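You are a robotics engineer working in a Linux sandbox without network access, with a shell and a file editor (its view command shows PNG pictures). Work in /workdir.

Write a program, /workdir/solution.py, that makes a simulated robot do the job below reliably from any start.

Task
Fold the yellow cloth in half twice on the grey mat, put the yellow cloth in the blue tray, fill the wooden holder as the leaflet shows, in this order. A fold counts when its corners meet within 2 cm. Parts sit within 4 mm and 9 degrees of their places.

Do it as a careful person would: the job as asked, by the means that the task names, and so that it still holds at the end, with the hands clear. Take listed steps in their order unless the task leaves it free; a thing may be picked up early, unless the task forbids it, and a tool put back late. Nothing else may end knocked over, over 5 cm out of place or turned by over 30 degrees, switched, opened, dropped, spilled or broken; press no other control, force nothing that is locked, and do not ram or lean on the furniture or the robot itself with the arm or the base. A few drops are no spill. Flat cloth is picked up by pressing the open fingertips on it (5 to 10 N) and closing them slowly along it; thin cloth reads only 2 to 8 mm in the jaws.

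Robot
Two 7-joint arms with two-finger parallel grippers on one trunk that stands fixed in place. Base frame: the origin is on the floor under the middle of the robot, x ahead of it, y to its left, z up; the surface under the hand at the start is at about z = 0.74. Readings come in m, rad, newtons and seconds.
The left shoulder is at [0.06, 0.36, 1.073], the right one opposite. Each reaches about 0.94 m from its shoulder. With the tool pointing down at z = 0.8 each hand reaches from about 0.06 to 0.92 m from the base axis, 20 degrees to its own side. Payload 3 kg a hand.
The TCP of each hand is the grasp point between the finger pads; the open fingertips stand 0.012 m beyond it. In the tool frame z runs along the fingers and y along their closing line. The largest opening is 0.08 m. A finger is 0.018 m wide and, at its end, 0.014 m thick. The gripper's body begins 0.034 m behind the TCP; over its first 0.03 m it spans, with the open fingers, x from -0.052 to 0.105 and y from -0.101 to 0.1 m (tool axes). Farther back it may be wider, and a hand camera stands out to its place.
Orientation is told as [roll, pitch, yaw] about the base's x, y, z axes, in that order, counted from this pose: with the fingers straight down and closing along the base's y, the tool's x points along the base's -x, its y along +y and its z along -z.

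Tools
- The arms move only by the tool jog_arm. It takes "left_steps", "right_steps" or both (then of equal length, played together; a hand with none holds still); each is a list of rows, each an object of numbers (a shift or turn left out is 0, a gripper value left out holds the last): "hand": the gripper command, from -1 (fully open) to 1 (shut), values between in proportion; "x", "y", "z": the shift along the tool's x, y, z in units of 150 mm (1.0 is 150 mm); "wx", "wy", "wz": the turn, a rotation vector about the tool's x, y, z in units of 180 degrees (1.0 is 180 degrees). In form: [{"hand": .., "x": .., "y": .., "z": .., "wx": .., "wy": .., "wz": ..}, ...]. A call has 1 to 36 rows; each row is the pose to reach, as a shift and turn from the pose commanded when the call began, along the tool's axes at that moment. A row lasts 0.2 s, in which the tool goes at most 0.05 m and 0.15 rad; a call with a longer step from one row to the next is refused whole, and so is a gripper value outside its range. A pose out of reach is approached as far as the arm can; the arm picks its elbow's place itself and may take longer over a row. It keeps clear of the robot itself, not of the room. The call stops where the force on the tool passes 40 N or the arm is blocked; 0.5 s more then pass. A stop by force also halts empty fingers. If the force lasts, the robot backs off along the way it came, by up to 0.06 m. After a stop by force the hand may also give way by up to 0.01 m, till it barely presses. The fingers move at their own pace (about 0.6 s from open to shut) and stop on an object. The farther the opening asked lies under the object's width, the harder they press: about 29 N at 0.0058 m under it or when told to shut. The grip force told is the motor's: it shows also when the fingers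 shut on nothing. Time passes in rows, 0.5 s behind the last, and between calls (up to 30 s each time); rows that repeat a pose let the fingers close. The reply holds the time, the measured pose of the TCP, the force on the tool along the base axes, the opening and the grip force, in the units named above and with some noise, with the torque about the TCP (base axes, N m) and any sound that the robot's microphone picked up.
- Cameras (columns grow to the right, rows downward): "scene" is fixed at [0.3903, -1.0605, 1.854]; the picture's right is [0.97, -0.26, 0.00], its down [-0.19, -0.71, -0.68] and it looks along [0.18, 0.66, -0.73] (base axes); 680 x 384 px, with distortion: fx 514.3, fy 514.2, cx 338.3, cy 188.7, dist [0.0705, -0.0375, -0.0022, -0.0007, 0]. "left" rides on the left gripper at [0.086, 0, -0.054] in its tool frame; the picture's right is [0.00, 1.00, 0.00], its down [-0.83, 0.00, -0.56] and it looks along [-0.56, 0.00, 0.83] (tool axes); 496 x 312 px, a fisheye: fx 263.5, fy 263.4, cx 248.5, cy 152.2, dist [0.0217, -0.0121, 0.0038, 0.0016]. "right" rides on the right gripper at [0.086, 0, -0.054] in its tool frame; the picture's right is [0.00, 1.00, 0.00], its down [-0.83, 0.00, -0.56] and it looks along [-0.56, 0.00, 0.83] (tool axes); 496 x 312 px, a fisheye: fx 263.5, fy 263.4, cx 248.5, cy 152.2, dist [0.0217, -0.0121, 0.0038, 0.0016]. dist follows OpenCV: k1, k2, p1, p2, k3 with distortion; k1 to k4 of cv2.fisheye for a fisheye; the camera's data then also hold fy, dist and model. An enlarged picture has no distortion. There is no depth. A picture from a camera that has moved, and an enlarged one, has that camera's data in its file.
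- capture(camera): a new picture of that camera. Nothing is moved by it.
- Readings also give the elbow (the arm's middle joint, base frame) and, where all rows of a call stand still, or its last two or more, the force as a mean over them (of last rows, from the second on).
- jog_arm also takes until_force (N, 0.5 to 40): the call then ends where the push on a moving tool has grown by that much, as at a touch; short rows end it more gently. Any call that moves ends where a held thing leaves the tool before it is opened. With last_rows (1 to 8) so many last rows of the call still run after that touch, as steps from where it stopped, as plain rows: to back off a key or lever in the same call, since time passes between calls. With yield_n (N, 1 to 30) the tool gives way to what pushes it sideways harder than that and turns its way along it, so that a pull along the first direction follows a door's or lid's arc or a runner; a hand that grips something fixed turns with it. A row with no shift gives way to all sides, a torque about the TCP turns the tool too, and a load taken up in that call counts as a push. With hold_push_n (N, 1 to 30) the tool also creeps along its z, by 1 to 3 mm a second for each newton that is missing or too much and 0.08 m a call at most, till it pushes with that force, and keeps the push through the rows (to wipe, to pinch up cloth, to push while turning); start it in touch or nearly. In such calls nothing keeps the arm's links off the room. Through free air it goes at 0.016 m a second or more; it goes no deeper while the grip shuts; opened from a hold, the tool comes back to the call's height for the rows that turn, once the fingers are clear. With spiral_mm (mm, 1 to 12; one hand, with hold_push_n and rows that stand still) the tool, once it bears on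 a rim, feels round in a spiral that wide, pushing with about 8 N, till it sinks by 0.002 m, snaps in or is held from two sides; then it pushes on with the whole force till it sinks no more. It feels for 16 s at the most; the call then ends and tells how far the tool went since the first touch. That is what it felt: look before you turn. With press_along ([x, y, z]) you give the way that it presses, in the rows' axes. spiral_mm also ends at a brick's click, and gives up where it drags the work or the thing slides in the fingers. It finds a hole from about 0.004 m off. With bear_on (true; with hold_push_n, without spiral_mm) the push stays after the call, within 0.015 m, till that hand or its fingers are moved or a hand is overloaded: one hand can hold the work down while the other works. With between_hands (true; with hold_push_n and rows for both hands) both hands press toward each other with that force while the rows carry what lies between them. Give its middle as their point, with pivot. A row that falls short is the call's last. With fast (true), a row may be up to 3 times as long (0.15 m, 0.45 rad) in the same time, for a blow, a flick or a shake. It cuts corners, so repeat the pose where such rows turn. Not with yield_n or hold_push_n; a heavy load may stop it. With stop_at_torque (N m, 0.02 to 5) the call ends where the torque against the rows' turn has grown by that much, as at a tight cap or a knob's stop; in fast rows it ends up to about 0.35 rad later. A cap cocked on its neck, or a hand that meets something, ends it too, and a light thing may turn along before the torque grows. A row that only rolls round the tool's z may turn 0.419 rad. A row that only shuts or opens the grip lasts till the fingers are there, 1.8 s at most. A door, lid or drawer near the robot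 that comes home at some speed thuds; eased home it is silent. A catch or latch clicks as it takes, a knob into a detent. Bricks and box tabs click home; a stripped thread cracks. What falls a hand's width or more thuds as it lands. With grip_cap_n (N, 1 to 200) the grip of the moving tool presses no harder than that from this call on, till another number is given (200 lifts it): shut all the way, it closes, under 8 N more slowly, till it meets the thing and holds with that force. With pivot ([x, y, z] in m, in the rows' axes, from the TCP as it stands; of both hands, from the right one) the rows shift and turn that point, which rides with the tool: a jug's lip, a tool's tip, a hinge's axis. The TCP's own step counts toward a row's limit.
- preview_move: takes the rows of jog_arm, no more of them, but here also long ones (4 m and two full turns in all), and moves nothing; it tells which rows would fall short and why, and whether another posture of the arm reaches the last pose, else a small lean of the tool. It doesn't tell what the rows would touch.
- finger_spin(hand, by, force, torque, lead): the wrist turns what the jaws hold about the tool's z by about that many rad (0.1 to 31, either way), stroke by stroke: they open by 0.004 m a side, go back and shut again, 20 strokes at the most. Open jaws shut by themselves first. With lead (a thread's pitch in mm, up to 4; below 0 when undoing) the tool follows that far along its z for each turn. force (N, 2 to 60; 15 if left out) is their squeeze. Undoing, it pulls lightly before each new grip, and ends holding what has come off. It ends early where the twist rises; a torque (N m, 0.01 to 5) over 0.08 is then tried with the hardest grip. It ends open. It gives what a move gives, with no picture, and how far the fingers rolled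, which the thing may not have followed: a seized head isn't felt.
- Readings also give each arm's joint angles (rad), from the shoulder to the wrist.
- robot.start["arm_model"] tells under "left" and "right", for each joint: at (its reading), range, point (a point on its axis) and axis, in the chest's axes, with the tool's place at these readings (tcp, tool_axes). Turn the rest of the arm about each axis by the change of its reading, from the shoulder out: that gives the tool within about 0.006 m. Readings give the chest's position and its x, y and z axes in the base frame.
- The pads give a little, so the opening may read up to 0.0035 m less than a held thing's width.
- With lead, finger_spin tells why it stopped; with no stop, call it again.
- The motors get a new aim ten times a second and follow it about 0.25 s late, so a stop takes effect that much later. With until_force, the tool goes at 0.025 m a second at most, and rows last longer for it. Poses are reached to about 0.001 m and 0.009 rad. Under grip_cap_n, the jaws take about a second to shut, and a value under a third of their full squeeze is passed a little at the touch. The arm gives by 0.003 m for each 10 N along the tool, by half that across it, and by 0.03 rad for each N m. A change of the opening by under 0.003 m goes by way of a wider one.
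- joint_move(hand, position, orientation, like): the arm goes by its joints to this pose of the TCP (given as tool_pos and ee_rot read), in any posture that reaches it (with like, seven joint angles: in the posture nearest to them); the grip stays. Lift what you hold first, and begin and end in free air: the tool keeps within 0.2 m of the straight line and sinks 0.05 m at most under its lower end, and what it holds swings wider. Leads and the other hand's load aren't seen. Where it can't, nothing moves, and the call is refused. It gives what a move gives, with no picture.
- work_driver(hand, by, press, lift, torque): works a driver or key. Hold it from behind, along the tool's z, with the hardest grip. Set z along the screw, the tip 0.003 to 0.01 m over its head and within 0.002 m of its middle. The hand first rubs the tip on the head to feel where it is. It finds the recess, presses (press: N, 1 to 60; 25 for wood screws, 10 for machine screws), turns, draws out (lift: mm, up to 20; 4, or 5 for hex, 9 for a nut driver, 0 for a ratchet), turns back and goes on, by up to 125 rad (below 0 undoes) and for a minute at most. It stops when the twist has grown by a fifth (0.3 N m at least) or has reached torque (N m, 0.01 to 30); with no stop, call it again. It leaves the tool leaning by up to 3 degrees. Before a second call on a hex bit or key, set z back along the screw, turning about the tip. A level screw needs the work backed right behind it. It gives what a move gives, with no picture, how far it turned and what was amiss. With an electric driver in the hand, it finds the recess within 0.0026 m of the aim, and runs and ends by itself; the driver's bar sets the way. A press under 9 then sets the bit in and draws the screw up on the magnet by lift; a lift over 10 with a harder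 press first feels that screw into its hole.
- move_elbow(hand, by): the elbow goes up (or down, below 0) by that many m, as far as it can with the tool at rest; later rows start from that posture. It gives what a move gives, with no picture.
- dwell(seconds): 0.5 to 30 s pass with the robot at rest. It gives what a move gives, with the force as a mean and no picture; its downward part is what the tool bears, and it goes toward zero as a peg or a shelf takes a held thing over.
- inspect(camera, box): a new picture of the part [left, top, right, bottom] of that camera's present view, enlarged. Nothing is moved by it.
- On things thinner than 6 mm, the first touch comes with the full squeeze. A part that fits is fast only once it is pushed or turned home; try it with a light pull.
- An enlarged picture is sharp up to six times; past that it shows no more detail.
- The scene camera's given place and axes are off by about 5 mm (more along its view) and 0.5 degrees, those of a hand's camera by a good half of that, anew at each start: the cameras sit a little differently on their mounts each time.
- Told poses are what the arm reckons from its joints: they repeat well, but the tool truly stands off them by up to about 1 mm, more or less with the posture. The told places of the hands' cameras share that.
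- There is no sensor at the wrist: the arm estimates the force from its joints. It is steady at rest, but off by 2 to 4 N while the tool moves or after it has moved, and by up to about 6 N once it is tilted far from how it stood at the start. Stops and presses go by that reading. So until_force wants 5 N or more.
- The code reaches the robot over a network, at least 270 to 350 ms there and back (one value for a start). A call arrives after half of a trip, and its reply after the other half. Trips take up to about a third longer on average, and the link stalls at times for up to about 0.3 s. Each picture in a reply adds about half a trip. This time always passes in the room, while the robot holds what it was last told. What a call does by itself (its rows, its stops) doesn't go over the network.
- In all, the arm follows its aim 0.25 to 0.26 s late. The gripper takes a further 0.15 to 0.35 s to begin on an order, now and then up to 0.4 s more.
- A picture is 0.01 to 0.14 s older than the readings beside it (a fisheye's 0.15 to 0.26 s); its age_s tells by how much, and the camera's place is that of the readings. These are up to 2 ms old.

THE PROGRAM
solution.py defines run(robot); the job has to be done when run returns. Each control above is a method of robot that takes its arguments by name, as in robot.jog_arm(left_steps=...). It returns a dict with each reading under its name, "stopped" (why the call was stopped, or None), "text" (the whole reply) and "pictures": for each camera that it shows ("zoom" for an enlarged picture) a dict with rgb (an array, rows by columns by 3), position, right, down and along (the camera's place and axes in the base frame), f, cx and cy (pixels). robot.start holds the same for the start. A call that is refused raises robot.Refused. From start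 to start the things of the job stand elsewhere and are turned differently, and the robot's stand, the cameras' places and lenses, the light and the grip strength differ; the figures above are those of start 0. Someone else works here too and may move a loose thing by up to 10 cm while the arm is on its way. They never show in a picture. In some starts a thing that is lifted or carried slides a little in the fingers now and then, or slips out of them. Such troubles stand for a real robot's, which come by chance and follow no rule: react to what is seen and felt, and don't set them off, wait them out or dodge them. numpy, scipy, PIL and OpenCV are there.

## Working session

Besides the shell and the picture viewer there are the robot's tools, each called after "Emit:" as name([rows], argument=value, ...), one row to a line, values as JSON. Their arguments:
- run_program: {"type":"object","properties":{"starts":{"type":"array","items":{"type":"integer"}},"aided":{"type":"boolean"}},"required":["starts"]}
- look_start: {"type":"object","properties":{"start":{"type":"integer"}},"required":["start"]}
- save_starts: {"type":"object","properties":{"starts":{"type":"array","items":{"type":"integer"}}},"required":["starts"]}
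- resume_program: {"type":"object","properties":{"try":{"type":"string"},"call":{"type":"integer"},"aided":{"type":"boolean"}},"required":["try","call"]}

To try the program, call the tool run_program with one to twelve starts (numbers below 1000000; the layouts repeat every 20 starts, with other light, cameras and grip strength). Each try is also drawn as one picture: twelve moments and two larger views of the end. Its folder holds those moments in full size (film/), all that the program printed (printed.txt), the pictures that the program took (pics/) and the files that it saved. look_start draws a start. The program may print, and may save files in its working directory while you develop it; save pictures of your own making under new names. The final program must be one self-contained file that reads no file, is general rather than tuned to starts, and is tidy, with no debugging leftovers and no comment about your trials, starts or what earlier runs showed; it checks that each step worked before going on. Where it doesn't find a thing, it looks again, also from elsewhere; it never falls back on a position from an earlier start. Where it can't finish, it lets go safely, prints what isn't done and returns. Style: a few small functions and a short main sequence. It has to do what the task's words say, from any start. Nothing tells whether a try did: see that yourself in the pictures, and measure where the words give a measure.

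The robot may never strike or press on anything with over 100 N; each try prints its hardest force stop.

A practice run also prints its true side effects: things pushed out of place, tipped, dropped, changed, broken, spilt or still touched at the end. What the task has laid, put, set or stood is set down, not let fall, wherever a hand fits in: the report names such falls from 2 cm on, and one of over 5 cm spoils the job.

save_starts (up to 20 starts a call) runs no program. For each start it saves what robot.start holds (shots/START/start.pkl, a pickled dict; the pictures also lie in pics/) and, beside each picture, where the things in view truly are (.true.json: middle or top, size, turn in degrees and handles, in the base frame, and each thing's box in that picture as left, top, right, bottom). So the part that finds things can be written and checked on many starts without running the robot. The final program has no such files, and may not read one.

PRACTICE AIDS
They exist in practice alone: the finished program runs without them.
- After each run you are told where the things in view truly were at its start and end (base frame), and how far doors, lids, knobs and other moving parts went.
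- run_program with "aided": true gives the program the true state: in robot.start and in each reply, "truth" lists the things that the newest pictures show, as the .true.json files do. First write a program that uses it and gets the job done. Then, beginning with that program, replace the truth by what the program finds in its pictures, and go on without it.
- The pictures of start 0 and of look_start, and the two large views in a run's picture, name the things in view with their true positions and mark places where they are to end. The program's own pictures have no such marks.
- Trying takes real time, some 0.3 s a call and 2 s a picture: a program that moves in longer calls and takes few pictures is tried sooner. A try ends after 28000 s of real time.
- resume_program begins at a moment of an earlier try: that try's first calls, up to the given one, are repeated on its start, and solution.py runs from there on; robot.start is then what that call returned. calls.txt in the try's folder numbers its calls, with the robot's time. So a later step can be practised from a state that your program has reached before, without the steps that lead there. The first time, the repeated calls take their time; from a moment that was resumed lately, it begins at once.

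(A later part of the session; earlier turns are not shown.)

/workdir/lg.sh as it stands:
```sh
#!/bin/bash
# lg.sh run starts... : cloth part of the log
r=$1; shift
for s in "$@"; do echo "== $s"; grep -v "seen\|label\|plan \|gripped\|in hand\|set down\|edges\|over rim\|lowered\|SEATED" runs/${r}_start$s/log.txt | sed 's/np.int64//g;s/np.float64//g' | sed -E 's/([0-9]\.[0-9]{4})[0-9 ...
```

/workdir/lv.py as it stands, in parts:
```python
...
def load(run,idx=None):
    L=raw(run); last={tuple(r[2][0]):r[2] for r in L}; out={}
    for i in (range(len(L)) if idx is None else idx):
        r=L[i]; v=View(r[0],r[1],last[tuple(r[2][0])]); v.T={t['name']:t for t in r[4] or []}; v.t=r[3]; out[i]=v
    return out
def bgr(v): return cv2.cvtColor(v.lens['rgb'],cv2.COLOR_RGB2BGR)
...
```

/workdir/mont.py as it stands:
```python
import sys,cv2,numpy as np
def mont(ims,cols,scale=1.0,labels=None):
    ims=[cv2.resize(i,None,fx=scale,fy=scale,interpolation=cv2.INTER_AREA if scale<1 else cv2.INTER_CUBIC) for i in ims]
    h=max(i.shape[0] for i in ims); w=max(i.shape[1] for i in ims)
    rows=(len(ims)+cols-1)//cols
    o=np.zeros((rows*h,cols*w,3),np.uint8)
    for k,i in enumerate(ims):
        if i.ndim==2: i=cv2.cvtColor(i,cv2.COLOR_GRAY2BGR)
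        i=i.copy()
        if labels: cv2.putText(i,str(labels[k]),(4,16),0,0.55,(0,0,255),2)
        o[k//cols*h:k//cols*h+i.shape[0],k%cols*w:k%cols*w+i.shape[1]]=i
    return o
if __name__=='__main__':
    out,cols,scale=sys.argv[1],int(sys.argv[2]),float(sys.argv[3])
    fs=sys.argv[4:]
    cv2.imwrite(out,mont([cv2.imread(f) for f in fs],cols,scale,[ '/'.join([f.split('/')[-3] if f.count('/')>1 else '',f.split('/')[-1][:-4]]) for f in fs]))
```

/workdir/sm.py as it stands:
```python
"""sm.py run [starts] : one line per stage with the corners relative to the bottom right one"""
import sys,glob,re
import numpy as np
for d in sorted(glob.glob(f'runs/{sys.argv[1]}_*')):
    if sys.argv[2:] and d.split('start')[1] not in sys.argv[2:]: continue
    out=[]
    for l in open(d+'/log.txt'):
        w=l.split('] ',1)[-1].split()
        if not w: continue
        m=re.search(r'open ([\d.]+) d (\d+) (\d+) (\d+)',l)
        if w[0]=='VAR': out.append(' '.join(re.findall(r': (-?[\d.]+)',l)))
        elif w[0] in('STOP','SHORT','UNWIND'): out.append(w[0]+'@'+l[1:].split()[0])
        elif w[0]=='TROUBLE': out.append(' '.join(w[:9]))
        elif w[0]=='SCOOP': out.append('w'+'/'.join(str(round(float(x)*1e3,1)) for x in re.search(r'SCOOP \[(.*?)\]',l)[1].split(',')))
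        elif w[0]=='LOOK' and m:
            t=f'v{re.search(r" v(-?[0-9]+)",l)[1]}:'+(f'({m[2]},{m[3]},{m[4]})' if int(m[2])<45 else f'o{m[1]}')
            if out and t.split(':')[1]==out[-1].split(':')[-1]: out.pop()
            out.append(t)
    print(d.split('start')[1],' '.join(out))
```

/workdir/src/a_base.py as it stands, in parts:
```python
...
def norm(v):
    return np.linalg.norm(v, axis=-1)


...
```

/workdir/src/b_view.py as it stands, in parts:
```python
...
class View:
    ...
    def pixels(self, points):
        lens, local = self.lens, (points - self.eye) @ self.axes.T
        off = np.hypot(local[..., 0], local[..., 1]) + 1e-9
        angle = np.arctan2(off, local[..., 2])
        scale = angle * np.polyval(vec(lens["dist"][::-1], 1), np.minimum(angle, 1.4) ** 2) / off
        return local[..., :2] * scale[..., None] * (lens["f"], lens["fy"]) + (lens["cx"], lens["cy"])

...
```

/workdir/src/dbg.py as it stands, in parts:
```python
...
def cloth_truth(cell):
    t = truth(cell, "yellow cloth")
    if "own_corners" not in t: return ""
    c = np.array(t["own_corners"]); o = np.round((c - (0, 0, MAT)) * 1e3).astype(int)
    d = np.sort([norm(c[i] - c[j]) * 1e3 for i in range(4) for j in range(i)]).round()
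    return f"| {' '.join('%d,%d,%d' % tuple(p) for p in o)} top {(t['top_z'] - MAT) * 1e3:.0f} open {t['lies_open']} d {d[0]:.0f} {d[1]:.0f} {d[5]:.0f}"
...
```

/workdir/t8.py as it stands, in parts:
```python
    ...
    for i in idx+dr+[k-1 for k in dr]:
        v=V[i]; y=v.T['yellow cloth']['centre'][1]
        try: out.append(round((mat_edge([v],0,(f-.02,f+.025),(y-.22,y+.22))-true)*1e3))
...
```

```bash
cd /workdir; python3 sm.py 031; W=160 ./lg.sh 031 2127 2136 2122
```

```text
2120 0.009 0.0 0.01 0.015 v14:o0.27 SHORT@128 TROUBLE a hand did not get to where it
2121 0.009 0.004 0.025 0.015 v14:o0.33 v19:o0.9 w1.9/1.9 UNWIND@248 v33:(18,23,293) w7.7 UNWIND@289 v37:(22,41,109) w4.5 v41:(18,19,112) v42:(18,34,120)
2122 0.009 0.0 0.025 0.025 v18:o0.34 v23:o0.98 w2.8/2.5 v32:(17,29,293) w2.8 v36:(24,99,186) w4.4 v40:o0.3 SHORT@336 TROUBLE a hand did not get to where it
2123 0.009 0.0 0.01 0.015 v10:o0.31 STOP@55 TROUBLE the cleaner bottle slipped v21:o0.31 v32:o0.75 v41:o0.4 SHORT@300 TROUBLE a hand did not get to where it
2124 0.009 0.0 0.025 0.015 v11:o0.32 v16:o0.9 w1.9/1.9 v26:(35,40,291) w2.9 v30:(12,44,61) w6.5 v34:(9,22,81) v35:(8,20,80)
2125 0.009 0.0 0.025 0.015 v17:o0.3 v26:o0.78 v31:o0.79 v36:o0.72 STOP@347 TROUBLE the cloth is not in the fingers
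2127 0.009 0.0 0.01 0.025 v8:o0.29 v13:o0.9 w1.8/1.8 v27:(31,39,302) w2.9 v31:(12,21,49) w7.2 v35:(13,28,51) v36:(14,26,57)
2130 0.009 0.004 0.01 0.015 v11:o0.31 v22:o0.99 w2.0/2.0 SHORT@213 UNWIND@213 v36:(11,27,291) SHORT@223 TROUBLE a hand did not get to where it
2136 0.009 0.004 0.025 0.025 v6:o0.29 STOP@43 v11:o0.29 SHORT@113 UNWIND@145 v22:o0.8 v27:o0.98 w2.0/2.0 UNWIND@283 v39:(19,38,286) w3.6 UNWIND@324 v43:(15,16,66) w4.6 v47:(8,14,33) v48:(12,13,32)
2139 0.009 0.004 0.025 0.025 v11:o0.31 v22:o0.98 SHORT@156 TROUBLE a hand did not get to where it
== 2127
[1 v-1] VAR {'more': 0.009, 'wipe': 0.0, 'off': 0.01, 'pat': 0.025}
[22 v6] LOOK [0.162 0.231] 0.0255 | 720,129,3 766,77,1 625,44,1 611,206,2 top 59 open 0.29 d 69 127 202
[24 v7] LOOK [0.154 0.242] 0.0255 | 720,129,3 766,77,1 625,44,1 611,206,2 top 59 open 0.29 d 69 127 202
[33 v7] edge felt 0.5295
[39 v8] LOOK [0.154 0.243] 0.0254 | 720,129,3 766,77,1 625,44,1 611,206,2 top 59 open 0.29 d 69 127 202
[51 v9] touch 0.7539 [-1.0, 1.7, 1.0] [0.284, 0.654, 0.009, 2.058, 0.042, 0.408, -2.314]
[55 v9] PINCH left 0.0029 | 720,129,4 766,77,1 625,44,1 629,171,24 top 59 open 0.27 d 69 102 168
[66 v10] touch 0.7536 [-1.3, -0.5, 0.9] [0.325, 0.986, 0.361, 1.47, -0.436, 0.735, -1.497]
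[70 v10] LAG [[0.001, -0.0, 0.004, 0.118, -0.044, -0.07]] [] {'right': array([  0.6538,   0.071 ,   0.7736, 134.5812,  -4.4045,   6.8913,   0.    ])} [[0.267, 1
[71 v10] PINCH right 0.0025 | 709,141,1 783,83,6 652,72,21 611,234,27 top 50 open 0.33 d 92 94 230
[78 v10] span 0.2720 | 625,270,80 640,1,96 649,1,351 649,278,353 top 368 open 0.08 d 255 270 383
[85 v12] drawn -0.0105 | 555,274,1 582,-10,12 719,5,162 719,274,162 top 181 open 0.55 d 204 230 354
[90 v12] LAG [[-0.002, 0.0, -0.009, -0.119, -0.522, -0.391], [-0.0, -0.0, 0.0, 0.189, -0.048, -0.09]] [] {'left': array([  0.8345,   0.2761,   0.772 , -90.    ,
[96 v12] LAG [[0.002, -0.002, 0.009, -0.106, 0.279, 0.171], [-0.001, -0.0, 0.001, 0.014, -0.116, 0.002]] [] {'left': array([  0.8366,   0.2756,   0.8186, -89.99
[97 v12] released | 573,281,1 593,-7,12 837,0,4 815,278,11 top 17 open 0.9 d 242 244 386
[102 v13] LOOK [0.272 0.303] 0.0776 | 573,281,1 593,-7,12 837,0,4 815,278,11 top 17 open 0.9 d 242 244 386
[120 v14] pulled [ 0.5731  0.2766  0.5883 -0.015 ] | 517,281,1 522,-5,10 768,-10,5 762,272,13 top 19 open 0.91 d 245 246 384
[123 v14] LAG [[-0.001, 0.001, -0.008, -0.019, 0.321, 0.11], [0.0, -0.0, -0.001, -0.012, 0.206, -0.006]] ['left hand out of reach, approached as far as the arm 
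[124 v14] joints [[0.056, -0.572], [-1.304, 0.023]] | 517,281,1 522,-5,10 768,-10,5 762,272,13 top 19 open 0.91 d 245 246 384
[131 v15] SCOOP [0.0018, 0.0018] | 525,277,27 525,5,22 760,-11,6 758,271,14 top 27 open 0.88 d 233 236 372
[143 v17] drawn 0.0149 | 720,287,175 720,15,172 527,2,-25 518,285,-20 top 175 open 0.68 d 272 276 398
[145 v19] drawn 0.0044 | 719,287,184 718,14,182 528,4,1 542,287,10 top 184 open 0.66 d 248 263 387
[147 v21] drawn 0.0029 | 721,288,193 720,14,189 538,3,1 549,287,10 top 193 open 0.63 d 251 262 389
[149 v23] drawn -0.0015 | 719,287,199 719,15,195 543,3,1 553,287,10 top 199 open 0.63 d 252 262 388
[164 v24] pulled [0.5451 0.2958 0.5453 0.0038] | 562,297,28 561,24,26 527,2,-27 518,288,-22 top 28 open 0.46 d 67 67 302
[167 v25] laid | 533,297,26 534,23,22 523,1,-26 518,288,-22 top 26 open 0.45 d 51 54 301
[169 v26] opened | 521,300,15 518,16,10 524,2,-26 518,288,-22 top 17 open 0.45 d 39 39 301
[178 v27] LOOK [0.309 0.139] 0.0391 | 519,302,6 518,16,9 524,2,-27 518,288,-22 top 17 open 0.45 d 31 39 302
[178 v27] corners [0.5157 0.3046 0.5194 0.0002]
[183 v27] joints [[-0.627, 0.731]] | 519,302,6 518,16,9 524,2,-27 518,288,-22 top 17 open 0.45 d 31 39 302
[190 v28] SCOOP [0.0029] | 522,297,29 518,16,8 525,2,-27 516,276,5 top 29 open 0.46 d 32 38 300
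[198 v29] laid | 533,9,33 518,13,9 521,2,-26 545,36,22 top 41 open 0.24 d 29 32 64
[200 v30] opened | 516,-1,3 516,11,2 523,2,-27 513,24,19 top 40 open 0.25 d 12 22 52
[213 v31] LOOK [0.151 0.155] 0.0217 | 515,-1,3 516,11,1 523,2,-27 504,22,14 top 40 open 0.25 d 12 21 49
[218 v31] joints [[-0.188, -0.255]] | 515,-2,3 515,11,1 523,2,-27 504,21,13 top 39 open 0.25 d 13 19 48
[226 v32] SCOOP [0.0072] | 518,-3,29 520,11,30 511,7,-8 517,23,45 top 45 open 0.23 d 14 19 56
[230 v33] lifted | 599,0,194 603,13,194 595,9,156 601,25,210 top 210 open 0.13 d 14 20 57
[242 v33] LAG [[-0.002, -0.001, -0.006, -0.102, -0.62, -0.262]] [] {'left': array([   0.7883,    0.4407,    0.766 , -122.1593,   13.5452,   -8.5164,    0.    ])
[243 v34] laid | 749,400,41 759,409,40 745,445,12 767,418,55 top 55 open 0.2 d 13 19 55
[246 v34] LAG [[0.001, 0.001, 0.006, -0.074, 0.267, 0.425]] [] {'left': array([   0.784 ,    0.4459,    0.8098, -122.1716,   14.1485,   -8.2824,    0.03  ])} [[
[248 v34] released | 734,405,25 743,413,29 748,449,5 769,413,56 top 62 open 0.22 d 13 37 66
[254 v35] LOOK [0.151 0.161] 0.0204 | 734,402,23 743,411,26 747,448,5 748,427,48 top 48 open 0.24 d 13 28 51
[264 v35] pat 0.7635
[271 v36] LOOK [0.148 0.163] 0.0193 | 725,400,13 734,411,14 752,450,11 732,428,33 top 44 open 0.24 d 14 26 57
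== 2136
[1 v-1] VAR {'more': 0.009, 'wipe': 0.004, 'off': 0.025, 'pat': 0.025}
[22 v6] LOOK [0.22  0.183] 0.0253 | 604,8,1 661,-28,1 534,-109,1 497,73,2 top 53 open 0.29 d 67 125 193
[43 v8] STOP stopped in row 3 (right hand): the force on the tool passed its limit at 40 N (the readings are from after the stop); the commanded pose is now the
[59 v10] LOOK [0.22  0.183] 0.0253 | 604,8,1 661,-28,1 534,-109,1 497,73,2 top 53 open 0.29 d 67 125 193
[67 v10] edge felt 0.4298
[74 v11] LOOK [0.221 0.183] 0.0253 | 604,8,1 661,-28,1 534,-109,1 497,73,2 top 53 open 0.29 d 67 125 193
[84 v12] touch 0.7545 [-2.0, 1.2, 2.1] [0.548, 0.572, 0.035, 2.234, -0.031, 0.302, -1.796]
[88 v12] PINCH left 0.0026 | 604,8,1 661,-28,1 534,-109,1 522,43,26 top 52 open 0.27 d 67 93 158
[107 v15] touch 0.7534 [-0.2, 1.1, 0.1] [0.419, 0.644, 0.305, 2.138, -0.442, 0.394, -1.733]
[112 v15] LAG [[0.003, 0.013, 0.02, 0.632, -7.679, 1.495]] ['right hand out of reach, approached as far as the arm can: row 1 (row 1: the arm would meet the oth
[113 v15] SHORT [[0.003, 0.013, 0.02, 0.632, -7.679, 1.495]]
[113 v15] PINCH right 0.0036 | 600,16,1 663,-28,4 460,40,2 526,155,29 top 55 open 0.29 d 77 135 230
[118 v15] LAG [[0.003, 0.01, 0.001, 0.292, -0.214, -1.077], [-0.002, -0.011, -0.001, -0.532, 0.198, 1.137]] [] {'left': array([  0.5498,   0.125 ,   1.1   , -90
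[120 v15] span 0.1626 | 562,206,104 542,-48,64 551,-48,350 546,115,353 top 360 open 0.08 d 163 258 354
[127 v17] drawn 0.0179 | 479,221,2 433,-47,13 619,-45,159 619,111,164 top 172 open 0.53 d 156 236 339
[130 v19] drawn 0.0134 | 487,221,2 436,-47,13 620,-45,172 619,110,176 top 184 open 0.52 d 155 243 343
[132 v21] drawn -0.0015 | 498,221,1 450,-48,13 620,-44,182 619,110,187 top 195 open 0.49 d 154 240 343
[140 v21] released | 501,211,1 471,-57,13 761,-62,15 764,111,17 top 22 open 0.8 d 173 270 377
[145 v21] UNWIND right [-1.738, 0.421, 2.035, 2.402, -0.463, 0.986, -0.972]
[150 v21] UNWOUND [0.351, -0.188, -0.096, 2.424, -0.031, 0.901, -1.3]
[150 v22] LOOK [0.276 0.302] 0.0694 | 501,211,1 471,-57,13 761,-62,15 764,111,17 top 22 open 0.8 d 173 270 377
[161 v23] touch 0.7535 [-1.9, -0.8, 0.6] [0.185, 0.49, 0.126, 2.429, -0.185, 0.208, -2.14]
[165 v23] PINCH left 0.0023 | 518,173,19 471,-57,13 761,-62,15 767,119,13 top 31 open 0.79 d 181 235 344
[175 v24] touch 0.7536 [0.0, 1.6, -1.9] [0.583, 0.557, 0.054, 2.274, -0.105, 0.281, -1.531]
[179 v24] PINCH right 0.0026 | 497,174,23 498,-30,39 759,-63,15 755,166,11 top 39 open 0.83 d 205 229 353
[186 v24] span 0.2479 | 550,156,349 550,-102,368 570,-135,95 568,128,82 top 368 open 0.09 d 259 263 387
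[193 v26] drawn -0.0075 | 620,152,158 620,-98,176 464,-144,5 455,136,5 top 176 open 0.58 d 226 236 368
[205 v26] released | 751,158,13 760,-112,13 470,-142,4 465,142,4 top 15 open 0.98 d 270 284 411
[210 v27] LOOK [0.298 0.3  ] 0.0858 | 751,158,13 760,-112,13 470,-142,4 465,142,4 top 15 open 0.98 d 270 284 411
[227 v28] pulled [ 0.4639  0.1514  0.4707 -0.1405] | 706,154,10 704,-120,13 414,-140,1 415,145,-1 top 15 open 0.99 d 274 285 414
[231 v28] joints [[-0.127, -0.524], [-0.574, -0.565]] | 706,154,10 704,-120,13 414,-140,1 415,145,-1 top 15 open 0.99 d 274 285 414
[238 v29] SCOOP [0.002, 0.002] | 701,154,10 699,-122,13 422,-135,29 422,140,28 top 29 open 0.98 d 275 276 402
[250 v31] drawn 0.0134 | 428,173,0 432,-101,18 620,-112,179 620,165,178 top 179 open 0.68 d 248 262 387
[252 v33] drawn 0.0089 | 436,174,1 444,-101,19 620,-111,188 620,166,188 top 188 open 0.66 d 244 262 387
[254 v35] drawn -0.0045 | 448,173,1 457,-101,19 620,-111,197 620,165,197 top 197 open 0.61 d 242 261 386
[269 v36] pulled [ 0.4497  0.1764  0.4471 -0.1109] | 422,174,-32 409,-102,-16 462,-105,34 461,166,33 top 34 open 0.49 d 73 76 289
[271 v37] laid | 418,173,-31 409,-102,-16 432,-105,29 432,165,28 top 29 open 0.46 d 51 61 285
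[273 v38] opened | 420,173,-33 409,-103,-16 411,-107,5 410,176,4 top 15 open 0.47 d 21 38 283
[283 v38] UNWIND left [2.0, 0.497, -2.053, 2.438, 0.515, 1.012, -1.967]
[288 v38] UNWOUND [-0.403, -0.248, 0.391, 2.463, 0.113, 0.911, -1.658]
[288 v39] LOOK [0.31  0.139] 0.0411 | 420,173,-33 409,-103,-16 410,-109,2 410,177,3 top 15 open 0.47 d 19 38 286
[288 v39] corners [ 0.4107  0.1838  0.4085 -0.1176]
[293 v39] joints [[0.278, 0.274]] | 420,173,-33 409,-103,-16 410,-109,2 410,177,3 top 15 open 0.47 d 19 38 286
[300 v40] SCOOP [0.0036] | 426,176,-18 409,-103,-16 410,-109,3 415,170,40 top 40 open 0.45 d 20 59 286
[309 v41] laid | 468,-107,17 409,-102,-16 409,-111,3 424,-103,43 top 48 open 0.22 d 21 43 68
[311 v42] opened | 465,-108,13 409,-101,-17 408,-111,2 403,-106,30 top 41 open 0.23 d 21 29 64
[324 v42] UNWIND right [2.29, 0.325, -2.34, 2.456, 0.288, 0.937, -1.817]
[329 v42] UNWOUND [-0.192, -0.23, 0.159, 2.466, 0.042, 0.904, -1.63]
[329 v43] LOOK [0.158 0.156] 0.0204 | 457,-106,11 409,-101,-17 410,-111,-6 397,-112,-17 top 36 open 0.24 d 15 16 66
[334 v43] joints [[-1.658, 0.627]] | 444,-108,9 409,-101,-18 412,-111,-9 400,-109,-27 top 28 open 0.24 d 14 15 57
[341 v44] SCOOP [0.0046] | 433,-105,26 407,-104,2 419,-108,8 407,-89,-7 top 47 open 0.23 d 14 17 45
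[346 v44] LAG [[-0.001, -0.0, 0.004, -0.157, 0.379, -0.321]] [] {'left': array([  0.5098,  -0.0692,   0.932 , -90.    ,  30.    ,   0.    ,   0.    ])} [[0.234,
[347 v45] lifted | 517,-104,189 498,-100,155 507,-108,170 496,-92,153 top 213 open 0.12 d 8 19 43
[358 v45] LAG [[-0.001, 0.001, -0.003, -0.091, -0.734, -0.057]] [] {'left': array([  0.5816,   0.3191,   0.766 , -78.569 ,  15.6826,   3.171 ,   0.    ])} [[-0.
[360 v46] laid | 597,286,30 574,289,12 580,280,15 569,291,5 top 57 open 0.19 d 9 11 38
[363 v46] LAG [[0.001, -0.001, 0.004, -0.114, 0.287, 0.025]] [] {'left': array([  0.5754,   0.3166,   0.8075, -78.4786,  16.1919,   3.182 ,   0.03  ])} [[-0.284
[365 v46] released | 599,294,23 573,288,12 567,275,11 568,291,5 top 61 open 0.21 d 9 14 39
[369 v47] LOOK [0.139 0.166] 0.0194 | 596,288,21 573,288,11 568,275,9 568,291,5 top 45 open 0.22 d 8 14 33
[378 v47] pat 0.7647
[385 v48] LOOK [0.149 0.165] 0.0202 | 582,267,21 580,282,14 573,279,5 566,290,5 top 38 open 0.23 d 12 13 32
== 2122
[1 v-1] VAR {'more': 0.009, 'wipe': 0.0, 'off': 0.025, 'pat': 0.025}
[32 v10] LOOK [0.199 0.234] 0.0303 | 789,141,5 832,84,1 676,83,1 699,249,2 top 59 open 0.34 d 72 127 212
[100 v17] LOOK [0.199 0.234] 0.0303 | 789,141,5 832,84,1 676,83,1 699,249,2 top 59 open 0.34 d 72 127 212
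[109 v17] edge felt 0.5799
[115 v18] LOOK [0.2   0.232] 0.0302 | 789,141,5 832,84,1 676,83,1 699,249,2 top 59 open 0.34 d 72 127 212
[129 v19] touch 0.7534 [1.3, 0.3, 0.4] [-0.171, 0.857, 0.379, 1.737, -0.447, 0.62, -2.311]
[133 v19] PINCH left 0.0025 | 789,141,5 832,84,1 676,83,1 712,213,22 top 59 open 0.32 d 72 107 177
[144 v20] touch 0.7542 [-1.2, -0.4, 1.4] [0.37, 1.087, 0.342, 1.262, -0.405, 0.824, -1.609]
[148 v20] LAG [[-0.0, 0.0, 0.004, 0.145, 0.285, -0.138]] [] {'right': array([  0.6849,   0.0878,   0.7742, 138.5119,  -4.8666,   6.5732,   0.    ])} [[0.34, 1.1
[149 v20] PINCH right 0.0021 | 783,144,4 836,90,1 682,91,17 697,239,26 top 60 open 0.32 d 76 115 205
[155 v20] span 0.1961 | 691,222,85 717,-51,83 699,2,346 699,201,353 top 370 open 0.09 d 199 269 370
[164 v22] drawn -0.0135 | 613,227,1 612,-60,10 770,6,156 768,197,163 top 179 open 0.57 d 191 225 337
[172 v22] released | 613,227,1 612,-60,9 905,-69,6 894,206,15 top 15 open 0.98 d 275 282 416
[178 v23] LOOK [0.297 0.278] 0.0773 | 613,227,1 612,-60,9 905,-69,6 894,206,15 top 15 open 0.98 d 275 282 416
[196 v24] pulled [ 0.6336  0.2252  0.6358 -0.0658] | 568,232,-26 567,-55,-49 819,-84,5 826,196,16 top 16 open 0.89 d 259 264 405
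[199 v24] joints [[-0.426, -0.468], [-0.473, -0.182]] | 568,232,-26 566,-55,-49 819,-84,5 826,196,16 top 16 open 0.89 d 260 264 405
[206 v25] SCOOP [0.0028, 0.0025] | 585,231,2 571,-54,-33 806,-86,4 821,196,14 top 23 open 0.86 d 239 240 386
[220 v27] drawn -0.0285 | 769,250,146 746,-32,117 645,-65,1 625,219,9 top 169 open 0.5 d 157 201 368
[237 v28] pulled [ 0.617   0.227   0.6448 -0.0637] | 609,237,9 597,-54,2 572,-57,-39 562,221,-5 top 31 open 0.42 d 48 52 300
[240 v29] laid | 587,238,5 575,-53,0 572,-58,-48 567,223,-34 top 26 open 0.37 d 46 48 301
[242 v30] opened | 564,238,-2 571,-43,-78 587,-57,-56 577,223,-40 top 22 open 0.36 d 31 43 301
[251 v31] LOOK [0.306 0.099] 0.0266 | 570,235,-52 572,-44,-76 588,-57,-56 578,224,-41 top 16 open 0.34 d 17 29 293
[254 v32] LOOK [0.308 0.105] 0.0285 | 570,235,-52 572,-44,-76 588,-57,-56 578,224,-41 top 16 open 0.34 d 17 29 293
[254 v32] corners [ 0.5631  0.2303  0.5645 -0.0704]
[259 v32] joints [[-0.482, 0.524]] | 570,235,-52 572,-44,-76 588,-57,-56 578,224,-41 top 16 open 0.34 d 17 29 293
[266 v33] SCOOP [0.0028] | 567,240,-27 574,-45,-78 589,-58,-56 578,224,-41 top 22 open 0.33 d 24 30 300
[275 v34] laid | 610,-50,35 592,-57,-76 590,-66,-54 538,80,-68 top 35 open 0.2 d 24 93 181
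[277 v35] opened | 604,-42,42 588,-60,-77 589,-65,-54 541,86,-75 top 42 open 0.21 d 24 100 185
[289 v36] LOOK [0.112 0.193] 0.0168 | 600,-44,42 588,-60,-77 589,-65,-54 541,87,-76 top 42 open 0.21 d 24 99 186
[295 v36] joints [[-1.126, 0.066]] | 579,-44,43 586,-61,-78 589,-65,-55 542,90,-83 top 43 open 0.21 d 24 101 188
[302 v37] SCOOP [0.0044] | 585,-34,28 591,-58,-79 592,-66,-55 532,64,-85 top 38 open 0.21 d 25 89 159
[307 v38] lifted | 670,-40,197 586,48,7 560,-18,-34 608,-13,83 top 204 open 0.18 d 82 100 257
[319 v39] laid | 759,367,31 744,427,6 749,336,5 755,401,6 top 55 open 0.23 d 28 42 91
[323 v39] released | 751,349,31 744,427,7 748,335,5 753,401,11 top 68 open 0.23 d 28 30 92
[328 v40] LOOK [0.222 0.185] 0.0262 | 674,312,1 743,427,7 748,336,5 708,376,23 top 61 open 0.3 d 59 64 134
[334 v40] LAG [[-0.004, -0.001, -0.012, 0.016, -0.793, -0.331]] [] {'left': array([  0.7064,   0.2996,   0.77  , -67.3638,   0.    ,   0.    ,   0.    ])} [[-0.
[336 v40] SHORT [[-0.003, 0.001, -0.012, 0.13, -0.785, -0.201]]
[336 v40] TROUBLE a hand did not get to where it was sent
```

```bash
cd /workdir; ls runs | tail -30 | tr '\n' ' '; for r in 027 029 030; do W=170 ./lg.sh $r 2087; done
```

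```text
022_start2047 022_start2050 022_start2059 022_start2062 022_start2067 023_start2070 023_start2076 023_start2079 023_start2082 023_start2084 023_start2087 023_start2102 023_start2107 024_start2087 025_start2087 026_start2002 027_start2087 028_start2087 029_start2087 030_start2087 031_start2120 031_start2121 031_start2122 031_start2123 031_start2124 031_start2125 031_start2127 031_start2130 031_start2136 031_start2139 == 2087
[131 v-1] VAR {'lean': 30, 'over': 0.011, 'inset': 0.014, 'depth': 0.005, 'in': 0.02, 'h': 0.1, 'pitch': 15}
[131 v1] hem [ 0.5588  0.2868  0.5565 -0.0059] 0.5260 [(0.5300), (0.5300)] | 714,286,175 716,-2,176 558,-7,1 566,277,9 top 191 open 0.55 d 223 236 375
[141 v1] ear [(0.7551), (0.7551)]
[144 v3] eared | 601,287,7 602,-2,8 556,-5,1 555,285,7 top 24 open 0.5 d 46 47 296
[153 v4] pulled | 539,287,6 542,-2,9 523,-5,-12 514,282,1 top 22 open 0.49 d 26 28 293
[157 v4] released | 517,288,-6 525,0,5 521,-5,-11 516,282,-7 top 18 open 0.47 d 6 17 293
[167 v6] LOOK | 517,288,-6 525,0,5 521,-5,-11 516,282,-7 top 18 open 0.47 d 6 17 293
[167 v7] near [array([0.5166, 0.2896]), array([ 0.5218, -0.0062])]
[178 v7] side at 0.0035 [-1.0, 1.6, -1.2]
== 2087
[131 v-1] VAR {'lean': 30, 'over': 0.013, 'inset': 0.014, 'depth': 0.003, 'in': 0.02, 'h': 0.1, 'pitch': 15}
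[131 v1] hem [ 0.5588  0.2868  0.5565 -0.0059] 0.5260 [(0.5300), (0.5300)] | 714,286,175 716,-2,176 558,-7,1 566,277,9 top 191 open 0.55 d 223 236 375
[141 v1] ear [(0.7552), (0.7553)]
[155 v1] released | 517,287,-4 528,0,4 519,-6,-6 517,282,-5 top 18 open 0.48 d 5 15 293
[161 v3] LOOK | 517,287,-4 528,0,4 519,-6,-6 517,282,-5 top 18 open 0.48 d 5 15 293
[161 v3] near [array([0.5176, 0.2881]), array([ 0.5184, -0.0076])]
[166 v3] joints [0.942, 1.155, 0.079, 1.147, -0.824, 0.749, 0.075]
[170 v4] scooped | 529,285,26 528,0,4 519,-6,-6 527,277,21 top 32 open 0.48 d 10 15 293
[174 v5] CLAMP 0.0037 [4.3, -1.4, 7.4] | 512,286,30 529,0,4 520,-6,-5 525,274,21 top 30 open 0.48 d 14 20 294
[178 v5] LAG [[0.0, 0.001, 0.004, -0.181, 0.721, -0.254]] [] {'right': array([ 0.5453,  0.1396,  0.8592,  5.    , 39.8478,  3.4862,  0.    ])} [[1.143, 0.66, -0.379, 1.86
[180 v6] mid | 537,152,130 529,0,5 520,-6,-5 541,140,117 top 130 open 0.33 d 15 18 209
[184 v7] laid | 532,5,46 525,7,3 518,-5,1 529,7,28 top 46 open 0.25 d 14 18 48
[188 v7] released | 499,-2,-15 522,8,2 519,-6,-8 506,4,14 top 27 open 0.27 d 17 20 30
[194 v9] LOOK | 499,-2,-15 522,8,2 519,-6,-8 506,4,14 top 27 open 0.27 d 17 20 30
== 2087
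[131 v-1] VAR {'lean': 30, 'over': 0.013, 'inset': 0.014, 'depth': 0.002, 'in': 0.02, 'h': 0.1, 'pitch': 15, 'more': 0.008, 'off': 0.015}
[131 v1] hem [ 0.5588  0.2868  0.5565 -0.0059] 0.5260 [(0.5300), (0.5300)] | 714,286,175 716,-2,176 558,-7,1 566,277,9 top 191 open 0.55 d 223 236 375
[141 v1] ear [(0.7555), (0.7552)]
[155 v1] released | 518,288,-2 528,0,6 520,-6,-6 517,281,-3 top 19 open 0.48 d 7 16 294
[161 v3] LOOK | 518,288,-2 528,0,6 520,-6,-6 517,281,-3 top 19 open 0.48 d 7 16 294
[161 v3] near [array([0.5195, 0.2885]), array([ 0.518 , -0.0077])]
[166 v3] joints [0.942, 1.155, 0.075, 1.148, -0.826, 0.738, 0.084]
[170 v4] scooped | 526,283,33 528,0,6 520,-6,-6 529,276,29 top 33 open 0.49 d 9 16 292
[173 v5] CLAMP 0.003 [2.0, -2.0, 2.7] | 516,280,35 528,-1,5 519,-6,-5 524,282,24 top 35 open 0.48 d 14 14 289
[178 v5] mid | 537,141,132 528,-1,5 520,-7,-6 552,141,126 top 132 open 0.33 d 15 16 203
[182 v6] laid | 531,7,41 525,8,3 518,-7,0 537,-2,27 top 41 open 0.25 d 17 18 45
[185 v6] released | 506,-2,23 524,8,4 518,-7,-5 523,-3,18 top 24 open 0.26 d 18 18 31
[191 v8] LOOK | 506,-2,23 524,8,4 518,-7,-5 523,-3,18 top 24 open 0.26 d 18 18 31
[196 v8] joints [0.072, 0.705, 0.478, 2.129, -1.887, 0.511, 0.595]
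[200 v9] scooped | 516,-2,35 525,8,11 516,-5,9 540,-2,35 top 42 open 0.24 d 16 24 36
[204 v10] CLAMP 0.0041 [1.9, 2.2, 7.7] | 506,0,36 516,13,10 507,0,9 528,-1,32 top 42 open 0.24 d 16 22 31
[209 v10] lifted | 592,0,204 592,10,181 576,19,168 618,0,198 top 208 open 0.12 d 22 25 55
[221 v10] LAG [[-0.002, 0.001, -0.004, 0.262, -0.51, 0.14]] [] {'left': array([   0.7795,    0.4503,    0.764 , -121.7009,   15.3145,   -9.4587,    0.    ])} [[-0.81, 1.1
[222 v11] laid | 740,414,46 741,424,19 738,437,5 754,405,37 top 50 open 0.24 d 19 19 48
[226 v11] LAG [[0.001, -0.001, 0.005, 0.002, 0.526, 0.085]] [] {'left': array([   0.7746,    0.4537,    0.8065, -121.9628,   15.8242,   -9.5989,    0.03  ])} [[-0.869, 1.
[227 v11] released | 721,431,23 731,422,13 731,433,5 733,421,22 top 26 open 0.27 d 9 14 21
[234 v13] LOOK | 721,431,23 731,422,13 731,433,5 733,421,22 top 26 open 0.27 d 9 14 21
```

```bash
cd /workdir; W=120 ./lg.sh 031 2121 2124 2130 | grep -v "touch\|LAG\|joints\|UNW"
```

```text
== 2121
[1 v-1] VAR {'more': 0.009, 'wipe': 0.004, 'off': 0.025, 'pat': 0.015}
[22 v6] LOOK [0.212 0.204] 0.0284 | 684,49,1 730,-3,1 573,-42,1 593,153,1 top 59 open 0.33 d 69 138 208
[93 v13] LOOK [0.212 0.204] 0.0283 | 684,49,1 730,-3,1 573,-42,1 593,153,1 top 59 open 0.33 d 69 138 208
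[101 v13] edge felt 0.4796
[108 v14] LOOK [0.211 0.203] 0.0284 | 684,49,1 730,-3,1 573,-42,1 593,153,1 top 59 open 0.33 d 69 138 208
[126 v15] PINCH left 0.0026 | 684,49,1 729,-3,1 573,-42,1 602,114,17 top 59 open 0.31 d 69 106 173
[142 v16] PINCH right 0.0026 | 686,52,1 732,-4,1 587,-19,18 591,129,23 top 57 open 0.32 d 72 123 195
[148 v16] span 0.2369 | 592,203,76 587,-70,83 599,-33,348 600,204,348 top 367 open 0.07 d 237 268 381
[156 v18] drawn -0.0045 | 493,208,1 504,-78,12 668,-29,157 670,200,158 top 174 open 0.61 d 224 229 355
[164 v18] released | 503,212,1 511,-77,12 762,-42,25 750,206,3 top 30 open 0.9 d 247 249 371
[169 v19] LOOK [0.283 0.298] 0.078 | 503,212,1 511,-77,12 762,-42,25 750,206,3 top 30 open 0.9 d 247 249 371
[186 v20] pulled [ 0.5017  0.2097  0.507  -0.0822] | 470,211,-2 470,-78,10 719,-52,21 717,203,3 top 29 open 0.92 d 247 2
[198 v21] SCOOP [0.0019, 0.0019] | 474,206,23 475,-71,21 708,-60,15 713,203,3 top 26 open 0.91 d 233 240 363
[210 v23] drawn 0.0149 | 669,227,172 669,-49,170 479,-49,-26 479,224,-21 top 172 open 0.73 d 271 273 389
[213 v25] drawn 0.0119 | 670,227,183 669,-50,181 470,-50,-11 476,224,-9 top 183 open 0.75 d 273 274 393
[215 v27] drawn 0.0104 | 670,227,192 669,-50,192 489,-57,1 489,226,1 top 192 open 0.67 d 263 263 387
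[217 v29] drawn -0.0045 | 670,227,203 670,-50,201 503,-58,1 500,225,1 top 203 open 0.63 d 261 264 387
[233 v30] pulled [ 0.4995  0.2346  0.5032 -0.0574] | 512,230,24 511,-45,24 468,-58,-9 474,222,-21 top 24 open 0.49 d 56 
[236 v31] laid | 484,231,22 485,-46,21 476,-58,-28 477,225,-25 top 22 open 0.43 d 48 51 293
[238 v32] opened | 482,227,28 485,-48,22 477,-58,-28 476,226,-24 top 28 open 0.43 d 52 52 290
[253 v33] LOOK [0.308 0.137] 0.038 | 455,234,-23 463,-49,-35 477,-58,-28 476,225,-27 top 16 open 0.45 d 18 23 293
[253 v33] corners [ 0.4594  0.237   0.4692 -0.0632]
[265 v34] SCOOP [0.0077] | 479,238,0 464,-50,-34 476,-58,-27 478,229,-18 top 22 open 0.42 d 16 20 297
[274 v35] laid | 499,-64,7 459,-50,-36 478,-58,-28 510,35,9 top 46 open 0.24 d 22 41 109
[276 v36] opened | 500,-63,7 460,-50,-37 479,-58,-28 510,35,9 top 46 open 0.24 d 22 41 109
[294 v37] LOOK [0.138 0.181] 0.0209 | 498,-64,8 460,-50,-37 479,-58,-28 510,35,9 top 46 open 0.24 d 22 41 109
[307 v38] SCOOP [0.0045] | 487,-62,10 461,-40,-27 478,-57,-28 498,43,6 top 39 open 0.23 d 24 39 107
[312 v39] lifted | 564,-62,176 542,-35,141 469,-23,-8 568,40,165 top 206 open 0.18 d 49 83 211
[324 v40] laid | 801,299,15 791,314,5 776,322,5 755,400,20 top 57 open 0.22 d 17 21 111
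[328 v40] released | 798,298,10 792,314,5 775,322,5 756,401,22 top 56 open 0.23 d 18 19 112
[332 v41] LOOK [0.153 0.158] 0.0202 | 798,298,10 792,314,5 775,322,5 756,401,22 top 56 open 0.23 d 18 19 112
[341 v41] pat 0.7601
[347 v42] LOOK [0.162 0.156] 0.0205 | 786,281,16 792,313,5 776,322,5 756,397,23 top 57 open 0.24 d 18 34 120
== 2124
[1 v-1] VAR {'more': 0.009, 'wipe': 0.0, 'off': 0.025, 'pat': 0.015}
[23 v6] LOOK [0.213 0.2  ] 0.0276 | 798,121,3 859,69,1 714,2,1 701,204,1 top 60 open 0.32 d 80 128 208
[59 v10] LOOK [0.194 0.199] 0.0248 | 798,121,3 859,69,1 714,2,1 701,204,1 top 60 open 0.32 d 80 128 208
[68 v10] edge felt 0.5802
[74 v11] LOOK [0.178 0.197] 0.022 | 798,121,3 859,69,1 714,2,1 701,204,1 top 60 open 0.32 d 80 128 208
[90 v12] PINCH left 0.0024 | 799,122,3 859,69,1 714,2,1 724,170,17 top 58 open 0.3 d 80 90 169
[105 v13] PINCH right 0.0022 | 788,136,1 860,66,11 747,32,18 703,191,22 top 65 open 0.3 d 101 103 201
[112 v13] span 0.2723 | 672,256,86 698,-8,86 700,-24,348 700,259,347 top 363 open 0.09 d 262 263 384
[119 v15] drawn -0.0120 | 610,274,5 611,-17,6 771,-20,156 770,254,157 top 171 open 0.58 d 219 222 368
[127 v15] released | 610,274,5 611,-17,6 860,-23,5 857,264,3 top 17 open 0.9 d 247 249 388
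[132 v16] LOOK [0.304 0.268] 0.0754 | 610,274,5 611,-17,6 860,-23,5 857,264,3 top 17 open 0.9 d 247 249 388
[148 v17] pulled [ 0.6147  0.275   0.6162 -0.016 ] | 562,273,-3 560,-14,-3 810,-24,3 810,263,3 top 16 open 0.89 d 248 25
[158 v18] SCOOP [0.0019, 0.0019] | 571,266,30 572,-10,27 809,-24,4 805,264,4 top 30 open 0.89 d 235 239 376
[170 v20] drawn 0.0224 | 770,258,177 771,-18,178 576,-33,0 573,255,-11 top 178 open 0.72 d 264 272 392
[172 v22] drawn -0.0060 | 770,257,194 771,-21,192 598,-32,1 598,258,1 top 194 open 0.64 d 258 259 388
[186 v23] pulled [ 0.6015  0.2608  0.5994 -0.0312] | 612,252,38 612,-25,37 574,-33,-28 580,253,-32 top 38 open 0.47 d 76
[189 v24] laid | 582,252,30 583,-24,29 573,-34,-34 583,253,-34 top 30 open 0.46 d 64 65 293
[191 v25] opened | 563,256,-1 567,-28,-1 572,-33,-35 584,254,-34 top 12 open 0.47 d 35 39 291
[200 v26] LOOK [0.136 0.305] 0.0395 | 563,256,-1 567,-28,-1 572,-33,-35 585,253,-34 top 12 open 0.47 d 35 40 291
[200 v26] corners [ 0.565   0.2614  0.5654 -0.0342]
[212 v27] SCOOP [0.0029] | 571,251,31 567,-28,-1 579,-33,-38 573,256,-16 top 31 open 0.45 d 39 47 292
[222 v28] laid | 582,-18,39 566,-31,-1 588,-31,-37 622,-16,8 top 39 open 0.22 d 42 45 77
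[226 v29] opened | 559,-25,20 566,-31,-1 588,-31,-38 618,-16,7 top 31 open 0.23 d 23 43 65
[238 v30] LOOK [0.143 0.146] 0.0194 | 554,-29,2 566,-31,0 588,-31,-38 614,-18,8 top 31 open 0.23 d 12 44 61
[250 v31] SCOOP [0.0065] | 560,-17,32 573,-20,29 583,-32,-39 611,-4,6 top 33 open 0.21 d 14 47 76
[254 v32] lifted | 643,-17,203 656,-21,199 575,33,-13 686,-6,163 top 204 open 0.15 d 14 49 233
[266 v33] laid | 724,376,43 729,373,33 774,365,5 771,387,13 top 47 open 0.19 d 12 24 64
[269 v33] released | 694,375,11 700,379,6 774,365,5 771,385,13 top 41 open 0.21 d 9 22 81
[274 v34] LOOK [0.145 0.159] 0.0186 | 694,374,11 700,379,6 774,365,5 771,385,13 top 41 open 0.21 d 9 22 81
[284 v34] pat 0.7612
[291 v35] LOOK [0.146 0.16 ] 0.0184 | 694,371,8 699,377,6 774,365,5 758,371,16 top 41 open 0.22 d 8 20 80
== 2130
[1 v-1] VAR {'more': 0.009, 'wipe': 0.004, 'off': 0.01, 'pat': 0.015}
[21 v6] LOOK [0.225 0.185] 0.027 | 543,34,1 598,2,1 456,-66,1 435,106,1 top 56 open 0.31 d 64 130 193
[55 v10] LOOK [0.224 0.185] 0.027 | 543,34,1 598,2,1 456,-66,1 435,106,1 top 56 open 0.31 d 64 130 193
[63 v10] edge felt 0.3800
[70 v11] LOOK [0.224 0.184] 0.027 | 543,34,1 598,2,1 456,-66,1 435,106,1 top 56 open 0.31 d 64 130 193
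[85 v12] PINCH left 0.0029 | 543,35,1 598,2,1 456,-66,1 458,73,18 top 55 open 0.29 d 64 95 158
[101 v13] PINCH right 0.002 | 527,49,1 629,12,10 496,-64,36 435,106,22 top 67 open 0.32 d 109 110 216
[107 v13] span 0.2382 | 472,238,94 486,-29,73 489,-61,367 500,212,348 top 370 open 0.07 d 257 268 405
[114 v15] drawn 0.0029 | 419,252,2 397,-33,11 563,-60,177 569,207,157 top 178 open 0.6 d 220 236 386
[116 v17] drawn 0.0029 | 419,252,2 397,-33,11 563,-61,183 569,208,163 top 184 open 0.6 d 224 241 389
[119 v19] drawn 0.0014 | 419,252,2 397,-33,11 564,-61,190 569,208,169 top 190 open 0.6 d 229 246 393
[121 v21] drawn -0.0015 | 421,252,1 400,-33,11 563,-61,195 569,208,176 top 196 open 0.59 d 233 247 395
[130 v21] released | 430,250,1 414,-39,11 706,-64,6 697,207,14 top 14 open 0.99 d 271 271 418
[135 v22] LOOK [0.298 0.301] 0.0858 | 430,250,1 414,-39,11 706,-64,6 697,207,14 top 14 open 0.99 d 271 271 418
[152 v23] pulled [ 0.4297  0.2453  0.4084 -0.0459] | 369,245,-1 373,-41,9 667,-50,7 639,222,14 top 14 open 1.0 d 271 274
[164 v24] SCOOP [0.002, 0.002] | 374,240,23 376,-40,21 665,-49,7 633,224,14 top 23 open 0.98 d 260 275 410
[176 v26] drawn 0.0149 | 571,231,172 570,-51,170 366,-57,-25 379,226,-25 top 172 open 0.74 d 275 282 405
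[178 v28] drawn 0.0119 | 569,230,182 570,-50,180 373,-56,-2 377,230,0 top 182 open 0.71 d 265 268 393
[181 v30] drawn 0.0044 | 570,231,193 571,-49,190 389,-57,1 390,230,1 top 193 open 0.65 d 263 263 391
[183 v32] drawn -5.5511e-17 | 570,230,200 570,-51,198 394,-56,1 400,230,1 top 200 open 0.63 d 262 264 390
[199 v33] pulled [ 0.3996  0.2362  0.3949 -0.0557] | 412,231,26 412,-51,24 360,-58,-18 379,225,-26 top 26 open 0.49 d 62
[201 v34] laid | 384,231,23 385,-50,21 363,-58,-26 379,225,-26 top 23 open 0.46 d 50 53 294
[203 v35] opened | 383,230,26 385,-49,22 363,-59,-26 379,224,-27 top 26 open 0.45 d 53 54 294
[213 v35] SHORT [[0.117, 0.196, 0.08, -0.115, -12.09, 0.091], [0.106, 0.134, 0.039, -90.012, -26.688, -0.002]]
[218 v36] LOOK [0.308 0.137] 0.0373 | 355,233,-25 362,-52,-38 371,-57,-42 380,227,-33 top 7 open 0.45 d 11 27 291
[218 v36] corners [ 0.353   0.2405  0.3605 -0.0595]
[223 v36] SHORT [[0.027, 0.192, -0.187, -3.78, 12.876, -1.78]]
[223 v36] TROUBLE a hand did not get to where it was sent
```

```bash
cd /workdir; cat > ear.py <<'E'
"""ear.py run/start:idx:corner ... : enlarged crops round a true corner"""
from lv import *
ims=[];lab=[]
for a in sys.argv[2:]:
    run,i,c=a.split(':'); run=run.replace('/','_start'); v=load(run,[int(i)])[int(i)]
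    p=np.array(v.T['yellow cloth']['own_corners'][int(c)]); u,w=v.pixels(p[None])[0]; h=v.lens['f']*.045/norm(p-v.eye)
    M=np.array([[120/h,0,120-u*120/h],[0,120/h,120-w*120/h]]); im=cv2.warpAffine(bgr(v),M,(240,240),flags=cv2.INTER_CUBIC); cv2.circle(im,(120,120),2,(255,0,255),-1)
    ims.append(im); lab.append(f'{run[-4:]} v{i} c{c}')
cv2.imwrite('v/a.png',mont(ims,int(sys.argv[1]),1,lab))
E
python3 ear.py 5 031/2127:8:1 031/2127:12:1 031/2127:13:1 031/2127:13:3 031/2127:22:3 031/2127:14:0 031/2127:15:0 031/2127:24:0 031/2127:25:0 031/2127:26:0
```

```text
(no output)
```

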